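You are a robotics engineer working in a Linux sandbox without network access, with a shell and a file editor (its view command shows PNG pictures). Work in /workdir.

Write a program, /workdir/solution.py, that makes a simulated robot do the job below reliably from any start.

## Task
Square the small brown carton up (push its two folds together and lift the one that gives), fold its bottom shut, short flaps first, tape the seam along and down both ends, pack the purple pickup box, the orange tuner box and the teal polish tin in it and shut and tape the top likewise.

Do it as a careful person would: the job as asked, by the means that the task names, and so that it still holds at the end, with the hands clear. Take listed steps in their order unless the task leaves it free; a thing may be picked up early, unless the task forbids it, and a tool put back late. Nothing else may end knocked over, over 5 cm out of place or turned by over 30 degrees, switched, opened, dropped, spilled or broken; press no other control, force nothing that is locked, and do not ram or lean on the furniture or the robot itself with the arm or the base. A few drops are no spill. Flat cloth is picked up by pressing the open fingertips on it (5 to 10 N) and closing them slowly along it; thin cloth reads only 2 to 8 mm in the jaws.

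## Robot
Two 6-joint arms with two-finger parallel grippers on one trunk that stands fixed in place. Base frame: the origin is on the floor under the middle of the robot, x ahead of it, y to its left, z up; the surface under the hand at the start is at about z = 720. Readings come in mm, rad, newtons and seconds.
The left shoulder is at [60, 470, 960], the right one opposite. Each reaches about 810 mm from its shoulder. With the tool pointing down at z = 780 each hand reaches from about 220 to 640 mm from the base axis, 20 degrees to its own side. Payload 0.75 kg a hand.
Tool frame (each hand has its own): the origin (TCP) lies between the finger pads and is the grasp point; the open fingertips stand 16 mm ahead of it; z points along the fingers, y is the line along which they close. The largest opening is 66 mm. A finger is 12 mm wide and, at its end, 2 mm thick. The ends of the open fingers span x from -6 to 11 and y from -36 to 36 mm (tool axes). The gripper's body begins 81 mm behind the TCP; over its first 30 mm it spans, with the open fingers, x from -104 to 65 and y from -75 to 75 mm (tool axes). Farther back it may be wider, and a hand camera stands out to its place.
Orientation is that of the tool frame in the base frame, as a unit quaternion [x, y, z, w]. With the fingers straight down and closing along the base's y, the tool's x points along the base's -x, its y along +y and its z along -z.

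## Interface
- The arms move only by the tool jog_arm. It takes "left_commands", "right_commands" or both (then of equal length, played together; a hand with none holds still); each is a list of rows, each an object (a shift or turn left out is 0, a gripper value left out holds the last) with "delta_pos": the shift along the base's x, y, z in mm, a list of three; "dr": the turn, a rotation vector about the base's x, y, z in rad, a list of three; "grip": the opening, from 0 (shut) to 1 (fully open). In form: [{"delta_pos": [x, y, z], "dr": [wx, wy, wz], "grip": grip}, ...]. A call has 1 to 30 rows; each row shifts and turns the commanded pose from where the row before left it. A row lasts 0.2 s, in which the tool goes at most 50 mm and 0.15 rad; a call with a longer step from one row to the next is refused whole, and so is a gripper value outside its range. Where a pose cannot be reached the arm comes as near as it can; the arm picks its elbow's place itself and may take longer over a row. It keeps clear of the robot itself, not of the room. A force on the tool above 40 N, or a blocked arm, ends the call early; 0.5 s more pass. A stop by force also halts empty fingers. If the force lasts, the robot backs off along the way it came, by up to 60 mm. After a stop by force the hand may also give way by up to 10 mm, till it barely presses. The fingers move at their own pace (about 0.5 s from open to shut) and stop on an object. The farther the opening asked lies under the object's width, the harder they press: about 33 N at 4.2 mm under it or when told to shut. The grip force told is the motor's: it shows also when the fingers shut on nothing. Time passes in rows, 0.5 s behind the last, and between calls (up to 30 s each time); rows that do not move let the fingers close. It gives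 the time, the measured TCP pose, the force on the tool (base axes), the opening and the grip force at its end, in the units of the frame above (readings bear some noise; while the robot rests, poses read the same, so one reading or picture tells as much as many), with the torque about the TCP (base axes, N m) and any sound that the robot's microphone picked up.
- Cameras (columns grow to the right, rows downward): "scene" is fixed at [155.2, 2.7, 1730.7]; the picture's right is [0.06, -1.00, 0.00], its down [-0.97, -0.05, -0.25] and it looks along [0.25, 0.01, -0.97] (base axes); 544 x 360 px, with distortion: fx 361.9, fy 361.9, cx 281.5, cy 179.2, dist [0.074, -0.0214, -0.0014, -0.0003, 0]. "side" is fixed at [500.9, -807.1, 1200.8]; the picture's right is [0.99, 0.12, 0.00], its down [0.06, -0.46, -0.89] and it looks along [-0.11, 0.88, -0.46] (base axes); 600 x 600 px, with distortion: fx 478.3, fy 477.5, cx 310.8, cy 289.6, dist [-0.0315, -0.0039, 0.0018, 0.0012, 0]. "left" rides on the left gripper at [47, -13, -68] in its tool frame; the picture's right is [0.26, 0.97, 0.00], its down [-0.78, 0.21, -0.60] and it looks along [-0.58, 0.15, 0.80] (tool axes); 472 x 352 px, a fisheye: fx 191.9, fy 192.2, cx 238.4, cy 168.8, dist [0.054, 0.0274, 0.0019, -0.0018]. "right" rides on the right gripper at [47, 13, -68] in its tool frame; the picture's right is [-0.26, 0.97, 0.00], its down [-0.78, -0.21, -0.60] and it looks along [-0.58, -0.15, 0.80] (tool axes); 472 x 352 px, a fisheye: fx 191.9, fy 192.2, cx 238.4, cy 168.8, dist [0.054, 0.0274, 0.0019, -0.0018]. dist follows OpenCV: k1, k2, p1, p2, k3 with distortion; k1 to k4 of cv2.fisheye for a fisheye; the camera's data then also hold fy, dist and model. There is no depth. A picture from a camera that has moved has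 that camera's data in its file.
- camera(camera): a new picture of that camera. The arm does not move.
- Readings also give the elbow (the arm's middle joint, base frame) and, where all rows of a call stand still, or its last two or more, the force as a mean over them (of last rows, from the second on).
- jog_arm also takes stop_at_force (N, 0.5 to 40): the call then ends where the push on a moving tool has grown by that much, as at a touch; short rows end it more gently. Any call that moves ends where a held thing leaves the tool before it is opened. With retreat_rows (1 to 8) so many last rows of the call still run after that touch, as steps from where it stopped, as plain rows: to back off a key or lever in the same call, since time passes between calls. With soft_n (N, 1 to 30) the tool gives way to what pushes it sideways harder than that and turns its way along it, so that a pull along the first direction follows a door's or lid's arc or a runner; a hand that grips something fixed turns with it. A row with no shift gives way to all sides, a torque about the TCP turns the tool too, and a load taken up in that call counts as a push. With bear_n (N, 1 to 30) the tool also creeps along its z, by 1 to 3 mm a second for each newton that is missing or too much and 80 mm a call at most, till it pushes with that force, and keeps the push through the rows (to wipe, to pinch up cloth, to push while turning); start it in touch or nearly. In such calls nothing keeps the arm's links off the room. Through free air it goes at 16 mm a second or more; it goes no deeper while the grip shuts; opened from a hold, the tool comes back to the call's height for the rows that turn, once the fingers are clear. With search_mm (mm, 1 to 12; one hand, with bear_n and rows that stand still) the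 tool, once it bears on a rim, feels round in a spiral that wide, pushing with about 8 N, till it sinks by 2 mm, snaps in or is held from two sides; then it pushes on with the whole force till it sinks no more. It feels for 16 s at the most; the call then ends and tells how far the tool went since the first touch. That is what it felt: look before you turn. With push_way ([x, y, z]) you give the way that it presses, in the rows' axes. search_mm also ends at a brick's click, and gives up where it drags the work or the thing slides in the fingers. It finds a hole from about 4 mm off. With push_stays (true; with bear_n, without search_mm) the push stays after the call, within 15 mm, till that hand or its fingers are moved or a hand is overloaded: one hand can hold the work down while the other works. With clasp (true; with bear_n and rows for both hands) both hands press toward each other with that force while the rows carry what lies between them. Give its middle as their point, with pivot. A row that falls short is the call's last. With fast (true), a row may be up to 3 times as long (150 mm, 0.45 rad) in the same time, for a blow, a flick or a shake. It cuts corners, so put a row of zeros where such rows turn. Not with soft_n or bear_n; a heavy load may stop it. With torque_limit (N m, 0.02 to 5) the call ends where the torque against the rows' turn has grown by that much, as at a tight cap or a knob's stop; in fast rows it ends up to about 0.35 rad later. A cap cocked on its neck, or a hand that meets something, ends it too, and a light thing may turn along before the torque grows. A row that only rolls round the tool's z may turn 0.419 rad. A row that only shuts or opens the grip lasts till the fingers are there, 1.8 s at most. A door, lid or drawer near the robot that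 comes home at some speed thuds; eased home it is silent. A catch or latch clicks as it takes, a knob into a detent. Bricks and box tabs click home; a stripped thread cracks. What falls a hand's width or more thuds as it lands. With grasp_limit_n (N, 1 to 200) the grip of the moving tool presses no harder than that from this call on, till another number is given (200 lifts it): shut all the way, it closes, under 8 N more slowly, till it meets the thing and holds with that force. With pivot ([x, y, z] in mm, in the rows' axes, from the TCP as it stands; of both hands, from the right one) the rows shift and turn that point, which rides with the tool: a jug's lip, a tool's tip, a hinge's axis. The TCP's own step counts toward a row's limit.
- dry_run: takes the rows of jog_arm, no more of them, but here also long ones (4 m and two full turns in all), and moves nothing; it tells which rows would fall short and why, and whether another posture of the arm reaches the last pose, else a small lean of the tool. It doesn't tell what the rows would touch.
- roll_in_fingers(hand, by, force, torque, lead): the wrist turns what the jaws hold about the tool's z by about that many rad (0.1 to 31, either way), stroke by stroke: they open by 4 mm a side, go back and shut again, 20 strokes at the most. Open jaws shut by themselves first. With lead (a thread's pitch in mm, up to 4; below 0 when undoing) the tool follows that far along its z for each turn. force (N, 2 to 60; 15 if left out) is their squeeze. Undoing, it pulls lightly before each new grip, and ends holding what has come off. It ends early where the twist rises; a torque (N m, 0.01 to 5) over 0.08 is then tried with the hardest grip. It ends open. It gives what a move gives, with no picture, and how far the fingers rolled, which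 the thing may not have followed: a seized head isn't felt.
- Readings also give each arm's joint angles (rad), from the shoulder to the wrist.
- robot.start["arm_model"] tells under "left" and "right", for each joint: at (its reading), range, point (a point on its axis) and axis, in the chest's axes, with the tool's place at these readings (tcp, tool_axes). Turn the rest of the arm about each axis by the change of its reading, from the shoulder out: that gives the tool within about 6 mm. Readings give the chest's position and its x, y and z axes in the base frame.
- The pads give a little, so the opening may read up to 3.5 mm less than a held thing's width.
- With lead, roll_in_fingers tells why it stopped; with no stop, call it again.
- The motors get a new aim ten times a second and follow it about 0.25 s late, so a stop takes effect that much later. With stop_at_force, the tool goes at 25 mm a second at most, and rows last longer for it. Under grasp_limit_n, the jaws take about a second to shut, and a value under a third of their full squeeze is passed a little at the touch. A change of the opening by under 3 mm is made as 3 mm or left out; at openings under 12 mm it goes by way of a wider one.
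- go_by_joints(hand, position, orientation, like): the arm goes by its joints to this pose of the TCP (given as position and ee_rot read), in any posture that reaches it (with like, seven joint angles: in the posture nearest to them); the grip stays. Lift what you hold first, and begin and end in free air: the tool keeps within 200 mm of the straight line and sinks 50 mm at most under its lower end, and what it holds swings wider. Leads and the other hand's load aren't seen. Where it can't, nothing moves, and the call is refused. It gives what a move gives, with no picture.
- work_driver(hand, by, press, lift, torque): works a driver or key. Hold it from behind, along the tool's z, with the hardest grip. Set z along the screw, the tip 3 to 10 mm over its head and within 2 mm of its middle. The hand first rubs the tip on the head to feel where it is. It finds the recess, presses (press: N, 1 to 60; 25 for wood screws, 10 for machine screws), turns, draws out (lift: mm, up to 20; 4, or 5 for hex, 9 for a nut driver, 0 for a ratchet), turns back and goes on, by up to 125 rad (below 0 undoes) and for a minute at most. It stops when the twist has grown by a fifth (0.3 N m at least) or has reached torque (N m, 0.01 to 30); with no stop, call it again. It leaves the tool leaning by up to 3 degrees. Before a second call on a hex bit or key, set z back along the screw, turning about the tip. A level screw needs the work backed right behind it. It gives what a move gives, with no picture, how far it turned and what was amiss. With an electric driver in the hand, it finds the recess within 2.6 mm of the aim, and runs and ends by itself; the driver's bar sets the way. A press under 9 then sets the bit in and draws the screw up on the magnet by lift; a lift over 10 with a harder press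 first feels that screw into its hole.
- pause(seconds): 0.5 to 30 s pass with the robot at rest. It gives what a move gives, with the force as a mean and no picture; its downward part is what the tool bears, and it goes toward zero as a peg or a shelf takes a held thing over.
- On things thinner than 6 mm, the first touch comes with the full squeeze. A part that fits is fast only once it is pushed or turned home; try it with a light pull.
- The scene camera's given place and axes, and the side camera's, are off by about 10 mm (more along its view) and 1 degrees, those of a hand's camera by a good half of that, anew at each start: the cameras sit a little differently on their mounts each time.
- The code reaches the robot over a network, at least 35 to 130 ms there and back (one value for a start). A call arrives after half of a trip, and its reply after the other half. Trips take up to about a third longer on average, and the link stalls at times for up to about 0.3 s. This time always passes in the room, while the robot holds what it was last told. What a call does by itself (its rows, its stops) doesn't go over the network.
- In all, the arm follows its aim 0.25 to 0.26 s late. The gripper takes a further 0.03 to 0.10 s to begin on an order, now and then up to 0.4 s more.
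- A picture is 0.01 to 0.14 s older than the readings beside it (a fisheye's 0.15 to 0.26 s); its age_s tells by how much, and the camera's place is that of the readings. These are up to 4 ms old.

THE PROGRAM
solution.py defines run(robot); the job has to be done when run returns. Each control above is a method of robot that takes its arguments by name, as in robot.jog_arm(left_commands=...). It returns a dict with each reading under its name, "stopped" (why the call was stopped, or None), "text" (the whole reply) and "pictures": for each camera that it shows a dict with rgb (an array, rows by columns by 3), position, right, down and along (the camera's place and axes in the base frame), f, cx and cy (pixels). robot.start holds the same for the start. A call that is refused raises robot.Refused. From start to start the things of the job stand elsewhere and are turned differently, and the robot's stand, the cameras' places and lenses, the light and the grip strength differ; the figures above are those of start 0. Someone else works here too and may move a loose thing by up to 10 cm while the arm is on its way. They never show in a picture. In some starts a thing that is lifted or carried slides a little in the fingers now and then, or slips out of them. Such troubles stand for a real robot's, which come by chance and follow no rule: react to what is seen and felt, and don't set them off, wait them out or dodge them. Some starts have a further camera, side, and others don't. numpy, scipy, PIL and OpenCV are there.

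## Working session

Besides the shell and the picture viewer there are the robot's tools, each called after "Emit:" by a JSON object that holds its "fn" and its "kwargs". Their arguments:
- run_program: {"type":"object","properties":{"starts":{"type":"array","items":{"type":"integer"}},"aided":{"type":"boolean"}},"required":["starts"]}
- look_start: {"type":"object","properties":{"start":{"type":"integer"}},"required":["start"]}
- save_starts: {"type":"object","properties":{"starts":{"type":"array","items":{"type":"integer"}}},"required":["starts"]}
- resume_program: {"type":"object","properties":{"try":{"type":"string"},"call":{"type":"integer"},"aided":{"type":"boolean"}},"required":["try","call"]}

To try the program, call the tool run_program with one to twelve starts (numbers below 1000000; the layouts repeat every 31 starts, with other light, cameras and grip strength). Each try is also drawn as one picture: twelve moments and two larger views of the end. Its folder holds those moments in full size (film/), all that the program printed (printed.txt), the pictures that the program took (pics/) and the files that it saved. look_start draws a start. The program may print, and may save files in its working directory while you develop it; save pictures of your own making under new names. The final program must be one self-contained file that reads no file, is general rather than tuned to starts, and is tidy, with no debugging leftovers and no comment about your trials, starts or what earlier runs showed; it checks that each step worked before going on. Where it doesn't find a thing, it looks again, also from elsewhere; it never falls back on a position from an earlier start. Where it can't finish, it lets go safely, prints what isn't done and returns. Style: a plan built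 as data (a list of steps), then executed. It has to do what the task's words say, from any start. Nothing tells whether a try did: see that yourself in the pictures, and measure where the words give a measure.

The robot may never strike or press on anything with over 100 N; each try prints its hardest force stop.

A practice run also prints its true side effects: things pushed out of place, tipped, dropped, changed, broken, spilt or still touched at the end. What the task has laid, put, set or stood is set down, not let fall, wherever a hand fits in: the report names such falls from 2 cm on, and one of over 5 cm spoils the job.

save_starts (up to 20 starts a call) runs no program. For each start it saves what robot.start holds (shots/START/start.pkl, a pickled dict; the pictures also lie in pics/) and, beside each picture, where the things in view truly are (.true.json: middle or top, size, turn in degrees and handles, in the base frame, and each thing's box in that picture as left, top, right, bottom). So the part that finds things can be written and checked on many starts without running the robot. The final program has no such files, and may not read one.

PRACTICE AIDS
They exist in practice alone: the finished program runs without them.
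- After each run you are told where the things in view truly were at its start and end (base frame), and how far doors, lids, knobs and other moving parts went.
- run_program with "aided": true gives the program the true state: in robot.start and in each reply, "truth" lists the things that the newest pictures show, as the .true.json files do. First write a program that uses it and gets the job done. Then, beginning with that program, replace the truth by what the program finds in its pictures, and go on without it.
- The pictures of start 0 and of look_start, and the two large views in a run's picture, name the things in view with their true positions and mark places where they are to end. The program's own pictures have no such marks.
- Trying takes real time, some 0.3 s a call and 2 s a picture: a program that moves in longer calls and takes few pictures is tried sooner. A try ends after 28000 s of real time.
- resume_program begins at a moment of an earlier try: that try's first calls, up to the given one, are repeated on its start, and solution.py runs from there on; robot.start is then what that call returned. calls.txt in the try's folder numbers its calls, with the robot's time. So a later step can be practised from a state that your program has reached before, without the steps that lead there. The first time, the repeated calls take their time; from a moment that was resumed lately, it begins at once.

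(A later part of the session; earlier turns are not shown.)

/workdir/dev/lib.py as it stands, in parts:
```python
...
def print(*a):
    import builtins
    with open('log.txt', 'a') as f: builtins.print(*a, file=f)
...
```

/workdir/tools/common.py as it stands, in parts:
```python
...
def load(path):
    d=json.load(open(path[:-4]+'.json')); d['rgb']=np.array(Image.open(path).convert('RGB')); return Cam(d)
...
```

```bash
cd /workdir; cat dev/steps.py; cat dev/aid.py dev/model.py dev/e.py; cat b.sh build.sh
```

```text
LOW, HIGH, MID = V(9, 0, 16), V(-4, 0, 16), V(2.5, 0, 16)
def tip(p, R, at=LOW, grip=None): return (p - R @ at, R, grip)
def touch_down(b, h, way=-Z, far=25, force=4):
    return b.go(**{h.name[0].upper(): (h.cp + way * far, None)}, v=2, stop_at_force=force)['stopped']

def slide_flat(b, m, fold, yaw):
    L, R = b.L, b.R; a0 = m.at(-1, -1); a0[2] = TABLE; y0 = azimuth(m.R[:, 0])
    def poses(f, z):
        az = y0 + f * (yaw - y0); a = a0 + (fold - a0) * f + Z * z
        return dict(L=tip(a + heading(az) * 45, aim(az, 30), grip=1), R=tip(a + heading(az) * 270, aim(az + 180, 15), grip=1))
    b.go(**poses(0, 120)); b.go(**poses(0, 28), v=20); b.to(**poses(0, 24), v=5, tol=2.5, tries=2)
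    touch_down(b, R); touch_down(b, L); sh(b, 'on flat')
    p0 = poses(0, 0); off = {k: h.p - p0[k][0] for k, h in (('L', L), ('R', R))}
    path = [poses(f, 0) for f in np.linspace(0, 1, 5)]
    b.go(**{k: [lean(h, p[k][0] + off[k], p[k][1], -Z * 7) for p in path] for k, h in (('L', L), ('R', R))}, v=8, w=0.04); sh(b, 'slid')
    b.go(L=(L.p + Z * 50, None), R=(R.p + Z * 50, None)); sh(b, 'up')

def open_tube(b, m, tilts=(23, 24), push=21):
    L, R = b.L, b.R; d = m.R[:, 0] * V(1, 1, 0); az = azimuth(d); a = m.at(-1, -1); a[2] = TABLE
    RL, RR = aim(az, tilts[0]), aim(az + 180, tilts[1])
    def both(z): return dict(L=tip(a - d * 15 + Z * z, RL, grip=0.6), R=tip(a + d * 365 + Z * z, RR, grip=0.6))
    b.go(**both(50)); b.go(**both(18), v=15); b.to(**both(10), v=5, tol=1.5, tries=2)
    touch_down(b, R); touch_down(b, L); l0, r0 = L.p + RL @ LOW, R.p + Z
    b.go(R=(R.cp + Z * 2, None), L=lean(L, L.p, RL, -Z * 6), v=2); lift = 0
    for k in range(14):
        F = max(R.f @ d, 0)
        if F > push - 2.5: break
        r0 = r0 + d * ((R.p - r0) @ d); lift = np.clip(lift + 0.5 * (r0[2] - R.p[2]), -4, 4)
        b.go(R=lean(R, r0 + Z * lift, RR, -d * min(push, F + 6)), L=lean(L, l0 - RL @ LOW, RL, d * 0.8 * max(F - 2, 0) - Z * 6), v=4); sh(b, 'ramp')
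    r0 = r0 + d * ((R.p - r0) @ d); hinge = r0 + RR @ HIGH - SHORT * (d * cosd(2) + Z * sind(2))
    def span(): return np.linalg.norm(R.p + R.R @ HIGH - L.p - L.R @ HIGH)
    def hands(th, F, top):
        f = np.interp(top, (40, 100), (0, 1)); shift = d * 45 * f; up = max(0, th - 90) * 0.75
        Rl = aim(az, np.interp(top, (40, 75, 125), (tilts[0], 40, 44))); Rr = aim(az + 180, np.interp(th, (45, 90, 125), (tilts[1], 52, 62)))
        left = LONG * (d * (1 - cosd(up)) + Z * sind(up)); p = hinge + SHORT * (d * cosd(th - up) + Z * sind(th - up)); way = unit(p - (hinge - d * LONG + left))
        return (lean(L, l0 + shift + left + Z * min(4, 20 * f) - Rl @ LOW, Rl, way * F * 0.8 - Z * 6 * (top <= 40)), lean(R, p + shift - Rr @ HIGH, Rr, -way * F))
    def sweep(angles, forces, top=0):
        l, r = zip(*[hands(t, F, max(t, top)) for t, F in zip(angles, forces)]); b.go(L=list(l), R=list(r), v=8); sh(b, 'th%d span %.1f' % (angles[-1], span()))
    flat = span(); sweep([8, 14], [push] * 2); sweep([20, 30, 38], [15, 10, 7])
    if span() > flat - 9:
        sweep([30, 20, 10, 2], [5, 7, 7, 5]); b.go(R=(R.p + d * 15 + Z * 4, None), L=(L.p + Z * 4, None), v=8); b.go(R=(R.p + Z * 50, None), L=(L.p + Z * 50, None))
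        return False
    sweep(range(45, 101, 5), [5] * 12)
    sweep(range(105, 121, 5), [5] * 4); sweep([125, 130], [6, 7]); b.snap('side')
    for k in range(3):
        b.call('pause', seconds=15); sweep(range(125, 99, -5), [3] * 6, 130); sweep(range(105, 131, 5), [5] * 6, 130)
    sweep(range(125, 59, -5), np.linspace(3, 0, 14), 130)
    b.go(R=(R.cp + d * 50, None), L=(L.cp + Z * 6 - d * 8, None)); b.go(L=(L.cp + Z * 150 - d * 40, None)); sh(b, 'open')
    return True

def held_by(h, m0, p0, R0):
    """The hand's pose that brings the carton, taken at m0 from (p0, R0), to the middle c and the axes R."""
    return lambda c, R: (c + R @ m0.R.T @ (p0 - m0.c), R @ m0.R.T @ R0)

def stand_up(b, m, spot, yaw):
    h = b.R; e3 = m.R[:, 2]; g = m.g; z = -unit(e3 + g * 0.9); Rg = frame_x(z, unit(e3 - g / 0.9))
    p = m.at(1, -0.1, 47 + FLAP - 25); up = np.column_stack([heading(yaw), heading(yaw + 90), Z]); rv = rotvec(up @ m.R.T); end = V(*spot, TABLE + 121)
    def carry(pose):
        return [pose(m.c + Z * 50, m.R)] + [pose((m.c + (end - m.c) * f) * V(1, 1, 0) + Z * (TABLE + 170), Rot.from_rotvec(rv * f).as_matrix() @ m.R) for f in np.linspace(0, 1, 7)[1:]]
    b.go(R=(h.cp + Z * 70, None)); b.reach(h, [(p - z * 60 + Z * 70, Rg), (p - z * 60, Rg), (p, Rg)] + carry(held_by(h, m, p, Rg)), 0.6)
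    b.go(R=(p - z * 60, Rg)); b.to(R=(p, Rg), v=10, tol=2, tries=2); sh(b, 'at flap', 'r'); print(np.degrees(h.q))
    b.go(R=(None, None, 0)); sh(b, 'pinched', 'r'); b.snap('side')
    pose = held_by(h, m, h.p, h.R); way = carry(pose)
    b.go(R=way[:1], v=15); sh(b, 'lifted', 'r')
    b.go(R=way[1:], v=25, w=0.1); sh(b, 'turned', 'r'); print(np.degrees(h.q))
    b.to(R=pose(end + Z * 15, up), v=8, tol=2, tries=2); sh(b, 'low', 'r')
    b.to(R=pose(end, up), v=4, tol=2, tries=2); sh(b, 'down', 'r')
    b.go(R=(None, None, 0.5)); b.go(R=(h.cp - h.R[:, 2] * 80, None), v=15); sh(b, 'free', 'r')

def swivel(b, m, spot, yaw):
    """Pinch the right short flap from above and bring the standing carton to the spot and heading."""
    h = b.R; up = np.sign(m.R[2, 2]); p = m.at(1, 0, up * (47 + FLAP - 25)); o = np.cross(m.g, Z); Rg = frame(-Z, o * np.sign(o[1]))
    to = turn(Z, yaw - azimuth(m.R[:, 0])) @ m.R; end = V(*spot, m.c[2])
    b.reach(h, [(p + Z * 70, Rg), (p, Rg), held_by(h, m, p, Rg)(end, to)], 0.6); b.to(R=(p, Rg), v=12, tol=2, tries=2)
    b.go(R=(None, None, 0)); pose = held_by(h, m, h.p, h.R); sh(b, 'pinched', 'r')
    b.go(R=[pose(m.c + Z * 14, m.R), pose(end + Z * 14, to)], v=12, w=0.08); b.to(R=pose(end, to), v=4, tol=2, tries=3)
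    b.go(R=(None, None, 0.5)); b.go(R=(h.cp + Z * 80, None), v=15); sh(b, 'swivelled', 'r')

def flap_frames(m, short):
    """Hinge middle and outward way of the two upper flaps of a pair, the left hand's first."""
    up = np.sign(m.R[2, 2])
    if short: out = [(m.at(i, 0, up * 47), unit(np.cross(m.g, m.R[:, 2])) * i) for i in (-1, 1)]
    else: out = [(m.at(0, j, up * 50.5), m.R[:, 1] * j) for j in (-1, 1)]
    return sorted([(H, unit(o * V(1, 1, 0))) for H, o in out], key=lambda f: -f[1][1])
def on_flap(f, phi, rho, tilt, roll=0, grip=0, along=0):
    H, o = f
    return tip(H + rho * (Z * cosd(phi) - o * sind(phi)) + 6 * (o * cosd(phi) + Z * sind(phi)) + np.cross(Z, o) * along, aim(azimuth(-o), tilt, roll), MID, grip)
def best_roll(h, make, rolls=(0, 180)):
    sc = [(min(0.3, posture(h.side, make(r))[0]) + 0.1 * (ease(h.side, [(h.cp, h.cR)] + make(r), h.q) > 0.1), r) for r in rolls]; print('   rolls', h.name, sc)
    return max(sc)[1]
def park(b, h):
    k = h.name[0].upper(); b.go(**{k: (h.cp * V(1, 1, 0) + Z * max(h.cp[2], 1030), None)})
    b.reach(h, [(V(330, 260 * h.side, 1040), aim(-45 * h.side, 15))])
def start_flap(b, h, m, f, to=42):
    H, o = f; Rg = frame(-Z, o * np.sign(o @ h.R[:, 1])); p = H + Z * 52; k = h.name[0].upper()
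    b.go(**{k: (p + Z * 40, Rg, 0.5)}); b.to(**{k: (p, Rg)}, v=12, tol=2, tries=2); b.go(**{k: (None, None, 0)}); sh(b, 'pinched', 'r')
    p0, R0 = h.p, h.R; H = p0 * V(1, 1, 0) + Z * H[2]; ax = np.cross(o, Z)
    def at(phi, F): T = turn(ax, phi); return lean(h, H + T @ (p0 - H), T @ R0, -Z * F, H)
    b.go(**{k: [at(phi, 3) for phi in np.linspace(0, to + 6, 6)]}, w=0.06); sh(b, 'bent', 'r'); b.call('pause', seconds=2)
    b.go(**{k: [at(to - 10, 1), at(to - 20, 0)]}, w=0.06); b.go(**{k: (None, None, 0.6)}); sh(b, 'open', 'r'); b.go(**{k: (h.p - h.R[:, 2] * 80, None)}, v=15); sh(b, 'free', 'r')
def take_gun(b, u=-46, tilt=0):
    h = b.R; c, G = gun_true(b); az = azimuth(G[:, 0]); p = c + G @ V(u, -18, 0); p[2] = 741; b.mem['gun'] = (c, G)
    for d in (0, 3, -3, 6, -6, 9, -9, 12, -12, 15, -15):
        Rg = aim(az + d, tilt, 180); path = [(p + Z * 130, Rg), (p, Rg)]
        if ease(-1, path, ik(-1, *path[0])[0]) > 0.06: break
    print('gun az', az, d, np.degrees(ik(-1, p, Rg)[0]))
    b.reach(h, path, 0.75); b.to(R=(p + Z * 70, Rg), tries=2); b.snap('right', 'side'); b.go(R=(h.cp - Z * 60, None), v=5); b.to(R=(p, Rg), v=10, tol=2, tries=3); b.go(R=(None, None, 0)); b.show('gun', 'r')
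    b.go(R=(h.cp + Z * 50, None), v=10); b.go(R=(h.cp + Z * 150, None)); gun_report(b, 'lifted', X)
def finger(p, R, side, gap, F=None, h=None):
    """The pose that puts the tip of the finger on that side (along the tool's y) at p."""
    at = MID + Y * side * gap / 2
    q = lean(h, p - R @ at, R, F, p) if F is not None else (p - R @ at, R)
    return (*q, gap / 66)
def fork(b, h, corner, along, inward, tag=''):
    """corner: where the hinges of the short and the long flap meet; along, inward: the ways into the carton from there."""
    k = h.name[0].upper(); R0 = aim(azimuth(along), 62); side = np.sign(R0[:, 1] @ inward); ax = np.cross(Z, inward); I = corner + along * 38 + inward * 36
    b.reach(h, [finger(I + Z * 110 - along * 25, R0, side, 66), finger(I, R0, side, 66), finger(I, turn(ax, 80) @ R0, side, 0)], 1)
    b.to(**{k: finger(I + Z * 55 - along * 10, R0, side, 66)}, tries=3); off = h.cp - h.p; sh(b, 'over')
    def at(a, gap, dz, F, ds=0): p = finger(I + Z * dz + inward * ds, turn(ax, a) @ R0, side, gap, -Z * F, h); return (p[0] + off * V(1, 1, 0), p[1], p[2])
    b.go(**{k: at(0, 66, -4, 9)}, v=10); sh(b, 'down'); b.snap('side')
    for a, gap, dz, F, ds in ((20, 62, -2, 9, 0), (35, 52, 0, 9, 4), (50, 40, 3, 8, 8), (65, 24, 6, 6, 10), (78, 8, 9, 4, 12)):
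        b.go(**{k: at(a, gap, dz, F, ds)}, w=0.07); sh(b, 'a%d' % a)
    b.snap('side', 'scene'); b.call('pause', seconds=4)
    b.go(**{k: (h.cp + Z * 6, None, 0.3)}); b.go(**{k: (h.cp - along * 70 + Z * 8, None)}, v=12); sh(b, 'out'); b.go(**{k: (h.cp + Z * 100, None)})
class Taper:
    def __init__(s, b):
        s.b = b; m = true_carton(b); s.T = -m.R[:, 0] * np.sign(-m.R[1, 0]); s.top = m.c + Z * 52.3; s.o, s.G = gun_in_hand(b); s.off = (b.R.cp - b.R.p)
    def pose(s, a, z, lam, F=None):
        Rg = gun_R(s.T, lam) @ s.G.T; p = s.top + s.T * a + Z * z
        return (p - Rg @ s.o, Rg) if F is None else lean(s.b.R, p - Rg @ s.o, Rg, F, p)
    def rep(s, tag=''):
        b = s.b; T = s.T; c, Gw = gun_true(b); r = c + Gw @ ROLLER - true_carton(b).c - Z * 52.3; o1, G1 = gun_in_hand(b)
        print(b.n, tag, 'roller', V(r @ T, r @ np.cross(Z, T), r[2]).round(), 'lean %.0f tilt %.0f yaw %.0f' % (np.degrees(np.arctan2(-Gw[:, 0] @ T, -Gw[2, 0])), np.degrees(Gw[2, 2]), np.degrees(Gw[:, 2] @ T)), 'hand', o1.round(), 'fR', V(b.R.f @ T, b.R.f[2]).round(), 'fL', V(b.L.f @ T, b.L.f[2]).round(), true_carton(b).c.round(), flaps(b))
    def step(s, a, z, lam, F=None, v=5):
        q = s.pose(a, z, lam, F); r = s.b.go(R=(q[0] + s.off, q[1]), v=v, w=0.08); s.rep(); return r
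    def settle(s, a, z, lam):
        s.step(a, z, lam, v=15)
        for k in range(2): s.o, s.G = gun_in_hand(s.b); s.off = s.b.R.cp - s.b.R.p; s.step(a, z, lam)
class Servo(Taper):
    def __init__(s, b):
        Taper.__init__(s, b); s.off = np.zeros(3); s.rot = np.eye(3)
    def step(s, a, z, lam, F=None, v=4, tries=1, gain=0.7, w=0.06):
        b = s.b
        for k in range(tries):
            m = true_carton(b); s.top = m.c + Z * 52.3; s.T = -m.R[:, 0] * np.sign(-m.R[1, 0]) * V(1, 1, 0)
            f = None if F is None else s.T * F[0] + Z * F[1]
            Rg = s.rot @ gun_R(s.T, lam) @ s.G.T; want = s.top + s.T * a + Z * z; p = want + s.off
            q = (p - Rg @ s.o, Rg) if F is None else lean(b.R, p - Rg @ s.o, Rg, f, p)
            r = b.go(R=q, v=v, w=w); c, Gw = gun_true(b); e = want - (c + Gw @ ROLLER)
            if F is not None: e = e - unit(f) * (e @ unit(f))
            s.off = s.off + gain * e; s.rot = Rot.from_rotvec(gain * rotvec(gun_R(s.T, lam) @ Gw.T)).as_matrix() @ s.rot
        s.rep('(%d %d %d %s) off%s' % (a, z, lam, F, V(s.off @ s.T, s.off @ np.cross(Z, s.T), s.off[2]).round())); return r
def turn_over(b, m, spot, az, az1, F=13, h=58):
    L, R = b.L, b.R; spot = V(*spot); Rl = aim(-85, 48)
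    def poses(c, az, z, ph, half, f, rise=0, pitch=10):
        d = heading(az) * cosd(rise) + Z * sind(rise); Rr = turn(d, -ph) @ aim(az + 180, 90 - rise - pitch * cosd(ph) ** 5, 90); o = V(*c, z); pr, pl = o + d * half, o - d * half
        return (*lean(L, pl - Rl @ HIGH + Z * 8, Rl, d * f, pl), 0), (*lean(R, pr - Rr @ MID + d * 25 * abs(d @ Rr[:, 1]), Rr, -d * f, pr), 0.75)
    z0 = TABLE + 173 - h; c0 = m.c[:2]; way = [(c0, az, z0, 0), (c0, az, 880, 0)] + [(spot, az, 905, ph) for ph in range(0, 181, 10)] + [(spot, az1, 830, 180)]
    l, r = poses(*way[0], 135, 0); b.go(L=(L.cp + Z * 100, None), R=(R.cp + Z * 100, None)); b.reach(L, [(l[0] + Z * 120, l[1]), l], 0)
    b.reach(R, [(r[0] + Z * 100, r[1]), r] + [poses(*w, 108, 0)[1] for w in way], 0.75); b.go(L=l, R=r); b.to(L=l, R=r, tries=3); sh(b, 'beside')
    offs = [(k.cp - k.p) for k in (L, R)]
    def run(ws, f, half=108, rise=0, pitch=10, **k):
        l, r = zip(*[poses(*w, half, f, rise, pitch) for w in ws]); b.go(L=[(p + offs[0], Rm, g) for p, Rm, g in l], R=[(p + offs[1], Rm, g) for p, Rm, g in r], **k); sh(b, 'z%d ph%d' % ws[-1][2:])
    run(way[:1], 0, 114, v=5); run(way[:1], F, v=4); run(way[1:3], F, v=12); b.snap('side')
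    for i in range(3, 21, 6): run(way[i:i + 6], F, w=0.12); b.snap('side')
    run(way[21:], F, v=10); run([(spot, az1, TABLE + h + 12, 180)], F, rise=7, v=4); b.snap('side'); run([(spot, az1, TABLE + h + 8, 180)], F, rise=5, pitch=28, v=4); b.snap('side')
    run([(spot, az1, TABLE + h, 180)], F, rise=0, pitch=33, v=4); run([(spot, az1, TABLE + h, 180)], 0, 130, 0, 33, v=6)
    b.go(L=(L.cp + Z * 200, None), R=(R.cp + Z * 200, None)); sh(b, 'clear'); b.snap('side', 'scene')
def item(b, name):
    t = b.truth[name]; return V(*t['centre']), t['yaw'], t['size']
def irep(b, name):
    t = b.truth[name]; print('   ', name, t['centre'], 'yaw', t['yaw'], 'tilt', t['tilt'], t['foot_top_z'], 'n', t['n'])
def relay(b, name, spot, az1, F=12):
    h = b.L; c, yaw, size = item(b, name); p = c + Z * (size[2] / 2 - 8); end = V(*spot, TABLE + size[2] - 8); best = []
    for a in ((yaw, yaw + 180) if size[0] > 60 else (yaw, yaw + 180)):
        for tilt in (0, 10, 20, -10, -20):
            for a1 in (az1, az1 + 180):
                R0, R1 = aim(a, tilt), aim(a1, tilt); path = [(p + Z * 110, R0), (p, R0), (p + Z * 110, R0), (end + Z * 120, R1), (end, R1)]
                best.append((min(0.3, posture(1, path)[0]) - abs(tilt) * 0.002 - abs(wrap(np.radians(a1 - a))) * 0.02, path))
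    s, path = max(best, key=lambda e: e[0]); print('relay', round(s, 2))
    b.reach(h, path, 1); b.to(L=(p + Z * 45, path[0][1]), tries=3); b.go(L=(h.cp - Z * 30, None), v=8); b.to(L=path[1], v=6, tries=2); b.go(L=(None, None, 0), grasp_limit_n=F); b.show('held', 'l')
    b.go(L=path[2:4]); b.to(L=(end + Z * 12, path[4][1]), tries=3); touch_down(b, h, force=3); b.show('down', 'l'); b.go(L=(None, None, 1)); b.go(L=(h.cp + Z * 120, None)); irep(b, name)
    b.go(L=(V(300, 260, 950), None))
def pack(b, name, along, lam, F=200, tilt=20):
    h = b.R; c, yaw, size = item(b, name); m = true_carton(b); box = size[0] > 60; rad = azimuth(c - V(60, -470, 0))
    az = (yaw - rad + 90) % 180 - 90 + rad if box else rad; R0 = aim(az, tilt); p = c + heading(az) * (20 if box else -5) + Z * (size[2] / 2 + 1)
    e1 = heading(azimuth(m.R[:, 0] * np.sign(-m.R[1, 0]))); e2 = np.cross(Z, e1); R1 = turn(e2, -lam * np.sign(along)) @ aim(azimuth(e2), tilt); end = m.c * V(1, 1, 0) + e1 * along + e2 * 26 + Z * 778
    way = [(p + Z * 120, R0), (p, R0), (p * V(1, 1, 0) + Z * 980, R0), (end * V(1, 1, 0) + Z * 980, R1), (end, R1)]
    b.go(R=(h.cp * V(1, 1, 0) + Z * 1000, None)); b.reach(h, [(p + Z * 240, R0)] + way, 1); b.to(R=(p + Z * 40, R0), tries=3); b.go(R=(h.cp - Z * 28, None), v=8); b.to(R=(p, R0), v=6, tries=2); b.go(R=(None, None, 0), grasp_limit_n=F); b.show('held', 'r'); b.snap('right')
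    b.go(R=way[2:4]); irep(b, name); b.to(R=(end + Z * 165, R1), tries=3); b.go(R=(h.cp - Z * 125, None), v=12); b.to(R=(end + Z * 35, R1), tries=2, v=5); sh(b, 'in', 'r'); touch_down(b, h, far=45, force=3); sh(b, 'down', 'r'); irep(b, name); b.snap('side', 'scene')
    b.go(R=(None, None, 1)); b.go(R=(h.cp + Z * 30 - e1 * 10 * np.sign(along), None), v=6); b.go(R=(h.cp + Z * 180, None)); sh(b, 'out', 'r'); irep(b, name)
def close_flaps(b, m, hand=1, F=8):
    L, R = b.L, b.R; G = {}
    def look():
        m = true_carton(b); e1 = heading(azimuth(m.R[:, 0] * np.sign(-m.R[1, 0]))); G.update(e1=e1, n=np.cross(Z, e1), top=m.c + Z * 50.5)
    def pose(h, depth, side_, z, roll=0, gap=0, f=(0, 0, 0), steep=0):
        """depth: in from the end; side_: in from its long flap; z: over the hinges."""
        along, inward = G['e1'] * h.side, -G['n'] * h.side * hand; yaw, tilt = G[h]; R0 = aim(azimuth(along) + yaw, tilt - steep); s = np.sign(R0[:, 1] @ inward)
        Rg = turn(np.cross(Z, inward), roll) @ R0
        p = G['top'] + along * (depth - 105) + inward * (side_ - 70) + Z * z; at = MID + Y * s * gap / 2
        return (*lean(h, p - Rg @ at, Rg, along * f[0] + inward * f[1] - Z * f[2], p), gap / 66)
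    def short(phi, F): return dict(depth=45 * sind(phi) - 5 * cosd(phi), side_=70, z=45 * cosd(phi) + 7 * sind(phi) - 3.5, f=(F * cosd(phi), 0, F * sind(phi)))
    def long_(psi, F, rho=46): return dict(depth=100, side_=rho * sind(psi) - 4 * cosd(psi), z=rho * cosd(psi) + 7 * sind(psi), f=(0, F * cosd(psi), F * sind(psi)), steep=8)
    A0 = [dict(depth=-30, side_=70, z=42)]; A1 = [short(p, f) for p, f in ((0, 4), (15, 6), (30, 5), (50, 4), (70, 4), (90, 4), (100, 4))]
    B0 = [dict(depth=10, side_=70, z=45), dict(depth=-30, side_=60, z=40), dict(depth=-25, side_=34, z=36, gap=66)]
    B1 = [dict(depth=22, side_=34, z=32, gap=66), dict(depth=38, side_=34, z=-4, gap=66, f=(0, 0, F))]
    B2 = [dict(depth=38, side_=s, z=-4, roll=a, gap=g, f=(0, fl, F)) for a, g, s, fl in ((25, 66, 36, 0), (40, 62, 38, 3), (52, 54, 40, 3), (62, 44, 42, 3), (70, 34, 44, 2), (72, 26, 45, 2))]
    B3 = [dict(depth=38, side_=48, z=2, roll=60, gap=60, f=(0, 0, 2)), dict(depth=-25, side_=48, z=12, roll=60, gap=60)]
    C0 = [dict(depth=-30, side_=-5, z=60, steep=8), dict(depth=100, side_=-12, z=60, steep=8)]; C1 = [long_(p, f) for p, f in ((15, 0), (30, 2), (45, 4), (60, 5), (75, 5), (90, 6))]
    look()
    for h in (L, R):
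        def path(v): G[h] = v; return [pose(h, **k) for k in A0 + A1 + B0 + B1 + B2 + B3 + C0 + C1]
        sc = {v: round(min(0.3, posture(h.side, path(v))[0]) - 0.004 * abs(v[0]) - 0.002 * abs(v[1] - 54), 2) for v in [(y, t) for y in (0, -8, 8) for t in (48, 54, 60)]}; print(sc)
        way = path(max(sc, key=sc.get)); b.reach(h, [(way[0][0] + Z * 90, way[0][1])] + way, 0)
    off = {}
    def settle(k):
        b.to(L=pose(L, **k), R=pose(R, **k), tries=3); off.update({h: h.cp - h.p for h in (L, R)})
    def run(ks, tag, gain=0, **o):
        b.go(**{h.name[0].upper(): [(p + off[h], Rg, g) for p, Rg, g in (pose(h, **k) for k in ks)] for h in (L, R)}, **o); sh(b, tag)
        for h in (L, R): off[h] = off[h] + np.clip(gain * (pose(h, **dict(ks[-1], f=(0, 0, 0)))[0] - h.p), -6, 6)
    settle(A0[0]); run(A1[:3], 'short 30', v=5); run(A1[3:], 'short', v=8); b.call('pause', seconds=3); run(B0, 'out', v=15)
    look(); settle(B0[-1]); keep = dict(off); run(B1, 'fork', 0.7, v=8); run(B1[1:], 'fork', 0.5, v=8); b.snap('side')
    for k in B2: run([k], 'roll%d' % k['roll'], 0.5, v=6, w=0.08)
    b.snap('side'); print([(off[h] - keep[h]).round() for h in (L, R)]); off.update(keep)
    b.call('pause', seconds=3); run(B3[:1], 'loose', v=6); run(B3[1:], 'out', v=10); look(); run(C0, 'over'); settle(C0[1]); b.snap('side'); run(C1[:3], 'long', 0.6, v=6); run(C1[3:], 'long', v=6); b.snap('side'); b.call('pause', seconds=4); run(C0[1:2], 'up'); b.snap('side')
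from scipy.optimize import least_squares
ROLLER = V(142.5, -51.5, 0)
def gun_true(b, guess=None):
    t = b.truth['red tape gun']; c = V(*t['centre']); hv = V(*t['handles'][0]) - c
    def res(r):
        R = Rot.from_rotvec(r).as_matrix(); u = R[:, 0]
        ext = np.abs(R[2]) @ V(307, 125, 58)
        return np.r_[R @ V(-93.8, -18.2, 0) - hv, np.degrees(np.arccos(np.clip(R[2, 2], -1, 1))) - t['tilt'],
                     2 * np.hypot(u[0], u[1]) * np.degrees(wrap(np.arctan2(u[1], u[0]) - np.radians(t['yaw']))), (ext - np.diff(t['foot_top_z'])) / 2]
    gs = [rotvec(guess)] if guess is not None else Rot.random(20, random_state=1).as_rotvec()
    r = min((least_squares(res, g) for g in gs), key=lambda r: r.cost)
    return c, Rot.from_rotvec(r.x).as_matrix()
def gun_in_hand(b):
    c, R = gun_true(b); h = b.R
    return h.R.T @ (c + R @ ROLLER - h.p), h.R.T @ R
def gun_R(travel, lean):
    u = -(Z * cosd(lean) + travel * sind(lean)); w = -(travel * cosd(lean) - Z * sind(lean))
    return np.column_stack([u, w, np.cross(u, w)])
def gun_report(b, tag, travel):
    c, R = gun_true(b); o, G = gun_in_hand(b)
    print('   gun', tag, 'roller', c + R @ ROLLER, 'lean %.0f' % np.degrees(np.arctan2(-R[:, 0] @ travel, -R[2, 0])), 'n', (R[:, 2] * 100).round(), 'in hand', o.round(), 'u', (G[:, 0] * 100).round(), 'M', np.round(b.R.m * 100))
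def true_carton(b):
    T = {k[7:]: t for k, t in b.truth.items() if k.startswith('carton ') and 'pivot' in t}
    n = max(t.get('n', 0) for t in T.values()); T = {k: t for k, t in T.items() if t.get('n', 0) == n}
    th = [180 - t['now'] if k == 'back wall' else t['now'] for k, t in T.items() if k.endswith('wall')]
    m = Carton(V(0, 0, 0), np.eye(3), th[0] if th else b.mem.get('th', 90)); b.mem['th'] = m.th; A, B = [], []; g = m.g; o = np.cross(g, Z)
    for k, t in T.items():
        w = k.split()
        if w[1] == 'wall': p, ax = m.at(*{'right': (1, -1), 'back': (1, 1), 'left': (-1, 1)}[w[0]]), Z
        else:
            e = 1 if w[1] == 'bottom' else -1
            p, ax = {'front': (m.at(0, -1, e * 50.5) - Y * 1.7, -X), 'back': (m.at(0, 1, e * 50.5) + Y * 1.7, X), 'right': (m.at(1, 0, e * 47) + o * 1.7, -g), 'left': (m.at(-1, 0, e * 47) - o * 1.7, g)}[w[0]]; ax = ax * e
        A += [p - ax * 30, p + ax * 30]; B += [V(*t['pivot']) - V(*t['axis']) * 30, V(*t['pivot']) + V(*t['axis']) * 30]
    A, B = np.array(A), np.array(B); R = Rot.align_vectors(B - B.mean(0), A - A.mean(0))[0].as_matrix()
    return Carton(B.mean(0) - R @ A.mean(0), R, m.th)
def flaps(b): return ' '.join(''.join(w[0] if w != 'back' else 'k' for w in k.split()[1:3]) + '=%.0f' % t['now'] for k, t in sorted(b.truth.items()) if k.endswith('flap') and abs(t['now']) > 1)
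def sh(b, tag='', hands='lr'):
    print(b.n, tag, ' | '.join('%s p%s e%s f%s o%.0f' % (h.name[0], h.p.round(), (h.p - h.cp).round(), h.f.round(), h.open) for h in (b.L, b.R) if h.name[0] in hands), true_carton(b), flaps(b))
LONG, SHORT, DEEP, FLAP, CARD = 210.0, 140.0, 101.0, 70.0, 3.5
TABLE = 720.0
def heading(az): return V(cosd(az), sind(az), 0)
def azimuth(v): return np.degrees(np.arctan2(v[1], v[0]))
class Carton:
    """Middle c; axes R (along the front wall, front to back, to the bottom end); th, the angle at its folds."""
    def __init__(s, c, R, th): s.c, s.R, s.th = np.array(c, float), R, th
    @property
    def g(s): return s.R @ V(cosd(s.th), sind(s.th), 0)
    def at(s, i, j, k=0): return s.c + s.R[:, 0] * i * LONG / 2 + s.g * j * SHORT / 2 + s.R[:, 2] * k
    def __repr__(s): return 'Carton(%s d%.0f e3%s th%.1f)' % (s.c.round(), azimuth(s.R[:, 0]), (s.R[:, 2] * 100).round(), s.th)
def main(b):
    rng = np.random.default_rng(3); b.strict = False
    for h, targets in ((b.R, [V(380, -130, 725)]), (b.L, [V(360, -30, 725), V(400, 150, 725)])):
        for k in (b.L, b.R): b.go(**{k.name[0].upper(): (k.cp * V(1, 1, 0) + Z * 1060, None)})
        o = b.L if h is b.R else b.R; b.reach(o, [(V(270, 430 * o.side, 1070), aim(-20 * o.side, 10))], 1); n = 0
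        while n < 16:
            t = targets[n % len(targets)]; Rg = aim(rng.uniform(-180, 180), rng.uniform(0, 55), rng.uniform(-180, 180))
            p = t - Rg @ unit(V(-0.3, 0.08 * h.side, 0.95)) * rng.uniform(260, 340) - Rg @ V(47, 0, -68); w = p - Rg[:, 2] * 200
            sc, q = posture(h.side, [(p, Rg)])
            if sc < 0.15 or p[2] < 900 or max(p[0], w[0]) > 480 or p[0] < 260 or abs(q[4]) < 0.3: continue
            try:
                b.go(**{h.name[0].upper(): (h.cp * V(1, 1, 0) + Z * max(h.cp[2], 960), None)})
                b.reach(h, [(p * V(1, 1, 0) + Z * max(p[2], 960), Rg), (p, Rg)], 1)
            except Exception as e: print(str(e)[:80]); continue
            b.go(**{h.name[0].upper(): (p, Rg)}); b.snap(h.name); b.show('', h.name[0]); n += 1
        b.snap('scene')
#!/bin/bash
/workdir/build.sh dev/model.py dev/aid.py dev/steps.py dev/e.py
#!/bin/bash
cd /workdir; cat dev/lib.py dev/cam.py "$@" > solution.py; python3 -m py_compile solution.py
```

```bash
cd /workdir; cat dev/lib.py; cat tools/t_spot.py tools/log.sh tools/v.sh tools/last.sh; python3 -c "
import json
print(json.dumps(json.load(open('shots/0/pics/000_scene.true.json')))[:3500])"
```

```text
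import numpy as np, cv2, pickle, time, re
from scipy.spatial.transform import Rotation as Rot
np.set_printoptions(precision=1, suppress=True, linewidth=200)
X, Y, Z = np.eye(3)
def print(*a):
    import builtins
    with open('log.txt', 'a') as f: builtins.print(*a, file=f)
def unit(v):
    v = np.asarray(v, float); return v / np.linalg.norm(v)
def turn(axis, deg):
    return Rot.from_rotvec(unit(axis) * np.radians(deg)).as_matrix()
def rotvec(R):
    return Rot.from_matrix(R).as_rotvec()
def frame(z, y):
    z = unit(z); y = unit(np.asarray(y, float) - z * np.dot(y, z))
    return np.column_stack([np.cross(y, z), y, z])
def frame_x(z, x):
    z = unit(z); x = unit(np.asarray(x, float) - z * np.dot(x, z))
    return np.column_stack([x, np.cross(z, x), z])
DOWN = frame(-Z, Y)
def V(*a): return np.array(a, float)
def aim(az, tilt, roll=0):
    """Tool tilted from straight down toward the azimuth az, rolled about its own z."""
    return turn(Z, az) @ turn(Y, -tilt) @ DOWN @ turn(Z, roll)
def sind(a): return np.sin(np.radians(a))
def cosd(a): return np.cos(np.radians(a))
UP, FORE, WR, OFF = 305.9, 300.0, 199.8, 0.1965
LO = V(-3.0, -1.76, 0.09, -3.0, -1.78, -3.0); HI = V(3.0, 1.168, 3.05, 3.0, 2.145, 3.0)
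def wrap(a): return (a + np.pi) % (2 * np.pi) - np.pi
def ik(side, p, R, q0=None):
    """side +1 left, -1 right. Joint angles nearest to q0, and the margin to the limits (rad)."""
    w = p - R[:, 2] * WR - V(60, 470 * side, 960)
    az = np.arctan2(w[1], w[0]); r = np.hypot(w[0], w[1]); d = np.hypot(r, w[2])
    c = (d * d - UP * UP - FORE * FORE) / (2 * UP * FORE); e = np.arccos(np.clip(c, -1, 1))
    q2 = np.arctan2(r, w[2]) - np.arctan2(FORE * np.sin(e), UP + FORE * np.cos(e)) - OFF; q3 = e + OFF
    n = V(-np.sin(az), np.cos(az), 0); a = q2 + q3; f = V(np.cos(az) * np.sin(a), np.sin(az) * np.sin(a), np.cos(a))
    M = np.column_stack([np.cross(n, f), n, f]).T @ R
    b = np.arccos(np.clip(M[2, 2], -1, 1)); u = np.arctan2(M[1, 2], M[0, 2]); v = np.arctan2(M[2, 1], -M[2, 0])
    s = -side; sols = [V(s * az, q2, q3, s * u, b, s * v), V(s * az, q2, q3, s * wrap(u + np.pi), -b, s * wrap(v + np.pi))]
    if q0 is None: q = sols[0]
    else:
        sols = [q0 + wrap(q - q0) for q in sols]; q = min(sols, key=lambda q: np.abs(q - q0).sum())
    return q, min((q - LO).min(), (HI - q).min(), (600 - d) / 100)

class Hand:
    def __init__(s, name): s.name = name; s.side = 1 if name == 'left' else -1
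    def read(s, r):
        n = s.name
        s.p = np.array(r[n + '_position'], float); s.R = Rot.from_quat(r[n + '_ee_rot']).as_matrix()
        s.f = np.array(r[n + '_ft_force'], float); s.m = np.array(r[n + '_moment'], float)
        s.open = r[n + '_opening']; s.q = np.array(r[n + '_joint angles'])[[0, 1, 3, 4, 5, 6]]; s.gf = r[n + '_gripper_force']
    def sync(s): s.cp, s.cR = s.p.copy(), s.R.copy()

class Bot:
    def __init__(s, robot, resume=None):
        s.robot = robot; s.L, s.R = Hand('left'), Hand('right'); s.truth = {}; s.n = 0; s.k = 0
        s.take(robot.start); s.L.sync(); s.R.sync(); s.hist = {}; s.mem = {}; s.strict = True
        if resume:
            import glob, os
            s.n = resume[1]; f = glob.glob('/workdir/runs/%03d_*/state.pkl' % resume[0])
            if f:
                s.hist = {k: v for k, v in pickle.load(open(f[0], 'rb')).items() if k <= s.n}
                st = pickle.loads(s.hist[s.n])
                for h in (s.L, s.R): h.__dict__.update(st[h.name])
                s.truth = {**st['truth'], **{k: dict(t, n=s.n) for k, t in s.truth.items()}}; s.mem = st['mem']
    def keep(s):
        s.hist[s.n] = pickle.dumps({'left': s.L.__dict__, 'right': s.R.__dict__, 'truth': s.truth, 'mem': s.mem})
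    def done(s):
        s.keep(); pickle.dump(s.hist, open('state.pkl', 'wb'))
    def take(s, r):
        s.r = r
        if 'left_position' in r: s.L.read(r); s.R.read(r)
        for t in r.get('truth') or []: s.truth[t['name'].replace('small brown ', '')] = dict(t, n=s.n)
        return r
    def call(s, name, **k):
        s.keep(); s.n += 1
        return s.take(getattr(s.robot, name)(**k))
    def snap(s, *cams):
        out = []
        for c in cams:
            p = s.call('camera', camera=c)['pictures'][c]; out.append(p)
            cv2.imwrite('s%03d_%s.png' % (s.n, c), p['rgb'][..., ::-1])
            pickle.dump((p, s.truth, {h.name: (h.p, h.R, h.q, h.open) for h in (s.L, s.R)}), open('s%03d_%s.pkl' % (s.n, c), 'wb'))
        return out
    def go(s, L=None, R=None, v=30, w=0.12, **opts):
        """L, R: waypoint or list of waypoints (p, R[, grip]); None keeps."""
        paths = {h: (p if isinstance(p, list) else [p]) for h, p in ((s.L, L), (s.R, R)) if p is not None}
        rows = {h: [] for h in paths}; poses = {h: [] for h in paths}
        at = {h: (h.cp, h.cR) for h in paths}
        for i in range(max(map(len, paths.values()))):
            seg = {}
            for h, path in paths.items():
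                wp = path[min(i, len(path) - 1)]
                p = at[h][0] if wp[0] is None else np.array(wp[0], float); Rm = at[h][1] if wp[1] is None else wp[1]
                seg[h] = (p - at[h][0], rotvec(Rm @ at[h][1].T), wp[2] if len(wp) > 2 else None)
            n = max(1, *[int(np.ceil(max(np.linalg.norm(d) / v, np.linalg.norm(a) / w) - 1e-6)) for d, a, _ in seg.values()])
            for h, (d, a, g) in seg.items():
                for k in range(n):
                    row = {'delta_pos': (d / n).tolist(), 'dr': (a / n).tolist()}
                    if g is not None: row['grip'] = float(g)
                    rows[h].append(row)
                    at[h] = (at[h][0] + d / n, Rot.from_rotvec(a / n).as_matrix() @ at[h][1]); poses[h].append(at[h])
        for h in rows:
            q = h.q; worst = (9, None); jump = 0
            for p, Rm in poses[h]:
                q1, m = ik(h.side, p, Rm, q); jump = max(jump, np.abs(q1 - q).max()); q = q1
                if m < worst[0]: worst = (m, q, p)
            if worst[0] < 0 or jump > 0.6: print('   ? ik', h.name, 'margin %.2f jump %.2f' % (worst[0], jump), np.degrees(worst[1]), worst[2])
        N = len(next(iter(rows.values())))
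        for i in range(0, N, 30):
            r = s.call('jog_arm', **{h.name + '_commands': rows[h][i:i + 30] for h in rows}, **opts)
            short = re.search(r'out of reach[^\n]*?row (\d+)', r['text']); cut = re.search(r'row (\d+)', r['stopped'] or '') or short
            for h in rows: h.cp, h.cR = poses[h][i + int(cut[1]) - 1 if cut else min(i + 30, N) - 1]
            extra = [l for l in r['text'].split('\n') if l and not l.startswith(('clock', 'left_', 'right_', 'chest', 'left joints', 'right joints', 'stops so far', 'stopped in'))]
            if extra or r['stopped'] and 'as was asked' not in r['stopped']: print('   !', s.n, r['stopped'], extra)
            for h in rows:
                if r['stopped'] or h.name + ' hand out of reach' in r['text']: h.sync()
                elif 'bear_n' in opts:
                    way = unit(opts['push_way']) if 'push_way' in opts else h.R[:, 2]
                    h.cp = h.cp + way * ((lean(h, h.p, h.R, -h.f)[0] - h.cp) @ way)
            if cut: r['stopped'] = r['stopped'] or 'out of reach'
            if r['stopped'] and 'as was asked' not in r['stopped'] and s.strict: raise RuntimeError(r['stopped'])
            if cut: break
        return r
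    def reach(s, h, path, grip=None):
        """Through free air to the first pose of the path, in a posture from which the wrist can follow the rest."""
        here = ease(h.side, [(h.cp, h.cR)] + path, h.q); score, q = posture(h.side, path)
        if here < min(0.15, score - 0.03):
            p, R = path[0][:2]; print('   by joints', np.degrees(q).round(), round(here, 2), round(score, 2))
            s.call('go_by_joints', hand=h.name, position=p.tolist(), orientation=Rot.from_matrix(R).as_quat().tolist(), like=np.insert(q, 2, 0).tolist()); h.cp, h.cR = p.copy(), R
        return s.go(**{h.name[0].upper(): (path[0][0], path[0][1], grip)})
    def swing(s, h, path, **k):
        score, q = posture(h.side, path); q0, _ = ik(h.side, h.cp, h.cR, h.q); n = int(np.abs(q - q0).max() / 0.1) + 2
        way = [axes(h.side, q0 + (q - q0) * f)[2:] for f in np.linspace(0, 1, n)[1:]]; print('   swing', np.degrees(q0).round(), np.degrees(q).round(), round(score, 2))
        return s.go(**{h.name[0].upper(): way + [path[0][:2]]}, v=25, w=0.12, **k)
    def to(s, L=None, R=None, tol=1.5, tries=4, **k):
        """Go, carrying the present command offset, then correct by the readings."""
        goals = {h: g for h, g in ((s.L, L), (s.R, R)) if g is not None}
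        for i in range(tries):
            cmd = {}
            for h, g in goals.items():
                off = h.cp - h.p if i else np.zeros(3)
                if i == 0 or np.linalg.norm(g[0] - h.p) > tol: cmd[h.name[0].upper()] = (g[0] + np.clip(off, -15, 15),) + tuple(g[1:])
            if not cmd: break
            r = s.go(**cmd, **k)
            if r['stopped']: break
    def show(s, tag='', hands='lr'):
        print(s.n, tag, ' | '.join('%s p%s e%s a%s f%s o%.1f' % (h.name[0], h.p.round(), h.p - h.cp, np.degrees(rotvec(h.R @ h.cR.T)).round(), h.f, h.open) for h in (s.L, s.R) if h.name[0] in hands))
    def carton(s):
        out = []
        for k, t in sorted(s.truth.items()):
            if k == 'carton': out.append('C%s y%s t%s' % (V(*t['centre']).astype(int), t['yaw'], t['tilt']))
            elif k.startswith('carton') and 'now' in t: out.append(''.join(w[0] if w != 'back' else 'k' for w in k.split()[1:]) + '=%g' % t['now'])
        return ' '.join(out)

def run(robot):
    b = Bot(robot, globals().get('RESUME'))
    try: main(b)
    except Exception:
        import traceback; print(traceback.format_exc()[-250:]); b.snap('side', 'scene')
    finally: b.done()
def axes(side, q):
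    """Joint axes and points on them, and the TCP pose, at the joint angles q."""
    s = -side; az = s * q[0]; n = V(-np.sin(az), np.cos(az), 0); sh = V(60, 470 * side, 960)
    def along(a): return V(np.cos(az) * np.sin(a), np.sin(az) * np.sin(a), np.cos(a))
    el = sh + UP * along(q[1] + OFF); f = along(q[1] + q[2]); w = el + FORE * f
    A = np.column_stack([np.cross(n, f), n, f]) @ turn(Z, np.degrees(s * q[3])); B = A @ turn(Y, np.degrees(q[4])); R = B @ turn(Z, np.degrees(s * q[5]))
    return [s * Z, n, n, s * f, A[:, 1], s * B[:, 2]], [sh, sh, el, w, w, w], w + WR * R[:, 2], R
def jac(side, q):
    ax, pt, p, R = axes(side, q)
    return np.array([np.r_[np.cross(a, p - o), a] for a, o in zip(ax, pt)]).T
STIFF = V(75, 265, 227, 40, 120, 11) * 1000
def lean(h, p, R, F, at=None):
    """The command under which the hand rests at (p, R) while it exerts the force F at the point at."""
    q, _ = ik(h.side, p, R, h.q); M = np.zeros(3) if at is None else np.cross(at - p, F)
    _, _, p0, R0 = axes(h.side, q); _, _, p1, R1 = axes(h.side, q + jac(h.side, q).T @ np.r_[F, M] / STIFF)
    return p + p1 - p0, R1 @ R0.T @ R

def between(path, v=25, w=0.1):
    yield path[0][:2]
    for (p0, R0, *_), (p1, R1, *_) in zip(path, path[1:]):
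        a = rotvec(R1 @ R0.T); n = int(max(np.linalg.norm(p1 - p0) / v, np.linalg.norm(a) / w)) + 1
        for f in np.arange(1, n + 1) / n: yield p0 + (p1 - p0) * f, Rot.from_rotvec(a * f).as_matrix() @ R0
def ease(side, path, q):
    """How well the arm follows the path from the posture q: the least room to a joint's end, or to a wild swing of the wrist."""
    worst = 9
    for p, R in between(path):
        q1, room = ik(side, p, R, q); worst = min(worst, room, 0.7 - np.abs(q1 - q).max()); q = q1
    return worst
def posture(side, path):
    q, _ = ik(side, *path[0][:2]); flipped = V(*q[:3], wrap(q[3] + np.pi), -q[4], wrap(q[5] + np.pi))
    return max(((ease(side, path, k), k) for k in (q, flipped)), key=lambda e: e[0])
exec(open('/workdir/tools/env2.py').read())
NAMES = {'carton': 'carton', 'board': 'order board', 'purple box': 'purple pickup box', 'orange box': 'orange tuner box', 'tin': 'teal polish tin', 'gun': 'red tape gun'}
def survey(v):
    out = {'carton': spot(flat_carton(), v, vec(400, -150, 0), 260)}; leaf = find_leaflet(v); keep = v.usable.copy()
    v.leave_out(out['carton'].faces().reshape(-1, 3), 1)
    for b in leaf: v.leave_out(b.corners(), 0)
    out['board'] = spot(Block(vec(0, 0, TABLE + 4.5), np.eye(3), vec(150, 290, 9), 'card'), v, vec(420, 220, 0), 260)
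    for k, g in goods().items(): out[k] = spot(g, v, out['board'].middle, 220); v.leave_out(out[k].boxes()[0].corners(), 1)
    out['gun'] = spot(Gun(vec(0, 0, TABLE + 29), np.eye(3)), v, vec(400, -480, 0), 220); v.usable = keep
    return out, leaf
if __name__ == '__main__':
  ims = []
  for s in range(31):
    r = start(s); t = truth0(s); H = [Hand('left'), Hand('right')]; [h.read(r) for h in H]; v = view_of(r['pictures']['scene'], 'scene', H, np.zeros(6)); t0 = time.time(); out, leaf = survey(v); print(s, end=' ')
    for k, o in out.items():
        e = ''
        if NAMES[k] in t: T = t[NAMES[k]]; c = vec(*T['centre']) + (heading(T['yaw']) * 70 if k == 'carton' else 0); e = '%d/%d' % (norm((c - o.middle)[:2]), 0 if k == 'tin' else wrap(o.yaw - T['yaw'], 180 if k == 'board' else 360))
        print(k[0], e, '%d,%d' % (o.note[0] * 100, o.note[1] * 100), end=' | ')
    print(leaf[0].middle[:2].astype(int) if leaf else None)
    if s in (1, 2, 3, 6, 12, 17, 19, 22, 28):
        im = (v.rgb * (0.5 + 0.5 * v.usable[..., None])).astype(np.uint8); im = draw(v, v.camera, outline_of(list(out.values()), v.camera.place) + Outline.of_box(leaf[0]), 1, im); ims.append(label(im, s))
  sheet(ims, 3); print(time.time() - t0)
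#!/bin/bash
R=$(/workdir/tools/last.sh); echo $R
cat $R/log.txt | sed 's/ a\[[^]]*\]//g; s/ o66.0//g; s/ o0.0//g; s/ (the readings are from after the stop); the commanded pose is now the measured one//; s/\.\([] ]\)/\1/g; s/  */ /g; s/\[ /[/g; s/ \]/]/g; s/ [a-z][bt]f=-\?0\(\.[0-4]\)\?\b//g; s/ kw=[0-9.]*//; s/ rw=[0-9.]*//' | sed -E 's/ [kflr]b=90//g' | awk '/^C\[/{printf " %s",$0; next}{printf "\n%s",$0}END{print ""}'
#!/bin/bash
# montage of the newest run's snaps of one camera: v.sh side [cols] [height] [crop]
cd /workdir; R=$(tools/last.sh); rm -f view/m.png
python3 tools/mont.py view/m.png ${2:-3} ${3:-380} $(for f in $R/s*$1.png; do echo $f${4:+:$4}; done)
#!/bin/bash
# prints the newest run folder
ls -d /workdir/runs/* | tail -1
{"time_s": 0.0, "things": [{"name": "small brown carton", "centre": [357.0, -93.0, 722.0], "size": [210.0, 101.0, 4.0], "yaw": -82.0, "tilt": 0, "foot_top_z": [720.0, 723.0]}, {"name": "purple pickup box", "centre": [366.0, 298.0, 749.0], "size": [100.0, 55.0, 40.0], "yaw": 46.0, "tilt": 0, "foot_top_z": [729.0, 769.0], "box": [150, 171, 193, 213]}, {"name": "small brown carton inside", "top": [313.0, -99.0, 793.0], "size": [198.0, 128.0], "yaw": -82.0}, {"name": "orange tuner box", "centre": [431.0, 228.0, 751.0], "size": [95.0, 50.0, 45.0], "yaw": 39.0, "tilt": 0, "foot_top_z": [729.0, 774.0], "box": [191, 161, 217, 190]}, {"name": "teal polish tin", "centre": [496.0, 158.0, 754.0], "size": [52.0, 52.0, 50.0], "yaw": 43.0, "tilt": 0, "foot_top_z": [729.0, 779.0], "box": [216, 138, 237, 162]}, {"name": "small brown carton left wall", "centre": [352.0, -58.0, 728.0], "moves": "turns", "axis": [-0.99, -0.14, 0.0], "pivot": [362.0, -127.0, 729.0], "now": 2.0, "shut_open": [90.0, 0.0], "box": [273, 188, 326, 225]}, {"name": "order board", "centre":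 [431.0, 228.0, 724.0], "size": [150.0, 290.0, 9.0], "yaw": 43.0, "tilt": 0, "foot_top_z": [720.0, 729.0], "box": [144, 124, 257, 225]}, {"name": "small brown carton left bottom flap", "centre": [270.0, -70.0, 728.0], "handles": [[246.0, -96.0, 729.0]], "moves": "turns", "axis": [0.14, -0.99, 0.03], "pivot": [305.0, -65.0, 728.0], "now": 0.0, "shut_open": [90.0, 0.0], "box": [277, 219, 329, 250]}, {"name": "small brown carton front bottom flap", "centre": [271.0, -105.0, 722.0], "handles": [[239.0, -75.0, 722.0]], "moves": "turns", "axis": [-0.14, 0.99, 0.0], "pivot": [307.0, -100.0, 722.0], "now": 0.0, "shut_open": [90.0, 0.0], "box": [280, 221, 354, 252]}, {"name": "small brown carton left top flap", "centre": [433.0, -46.0, 728.0], "handles": [[460.0, -42.0, 728.0]], "moves": "turns", "axis": [-0.14, 0.99, -0.03], "pivot": [398.0, -51.0, 728.0], "now": 0.0, "shut_open": [90.0, 0.0], "box": [273, 164, 318, 191]}, {"name": "small brown carton front top flap", "centre": [442.0, -80.0, 722.0], "handles": [[469.0, -77.0, 722.0]], "moves": "turns", "axis": [0.14, -0.99, 0.0], "pivot": [407.0, -85.0, 722.0], "now": 0.0, "shut_open": [90.0, 0.0]}, {"name": "small brown carton back wall", "centre": [377.0, -231.0, 731.0], "moves": "turns", "axis": [-0.99, -0.14, 0.0], "pivot": [391.0, -335.0, 729.0], "now": 178.0, "shut_open": [90.0, 0.0], "box": [323, 179, 397, 222]}, {"name": "small brown carton back bottom flap", "centre": [291.0, -243.0, 731.0], "handles": [[269.0, -281.0, 731.0]], "moves": "turns", "axis": [0.14, -0.99, 0.0], "pivot": [326.0, -238.0, 731.0], "now": 0.0, "shut_open": [90.0, 0.0], "box": [328, 215, 405, 247]}, {"name": "small brown carton back top flap", "centre": [462.0, -219.0, 731.0], "handles": [[489.0, -215.0, 731.0]], "moves": "turns", "axis": [-0.14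, 0.99, 0.0], "pivot": [427.0, -224.0, 731.0], "now": 0.0, "shut_open": [90.0, 0.0], "box": [375, 156, 394, 179]}, {"name": "small brown carton right wall", "centre": [382.0, -266.0, 724.0], "moves": "turns", "axis": [-0.99, -0.14, 0.0], "pivot": [372.0, -197.0, 723.0], "now": 2.0, "shut_open": [90.0, 0.0]}, {"name": "small brown carton right bottom flap", "centre": [300.0, -278.0, 724.0], "handles": [[270.0, -259.0, 723.0]], "moves": "turns", "axis": [-0.14, 0.99, -0.03], "pivot": [335.0, -273.0, 724.0], "now": -0.0, "shut_open": [90.0, 0.0]}]}
```

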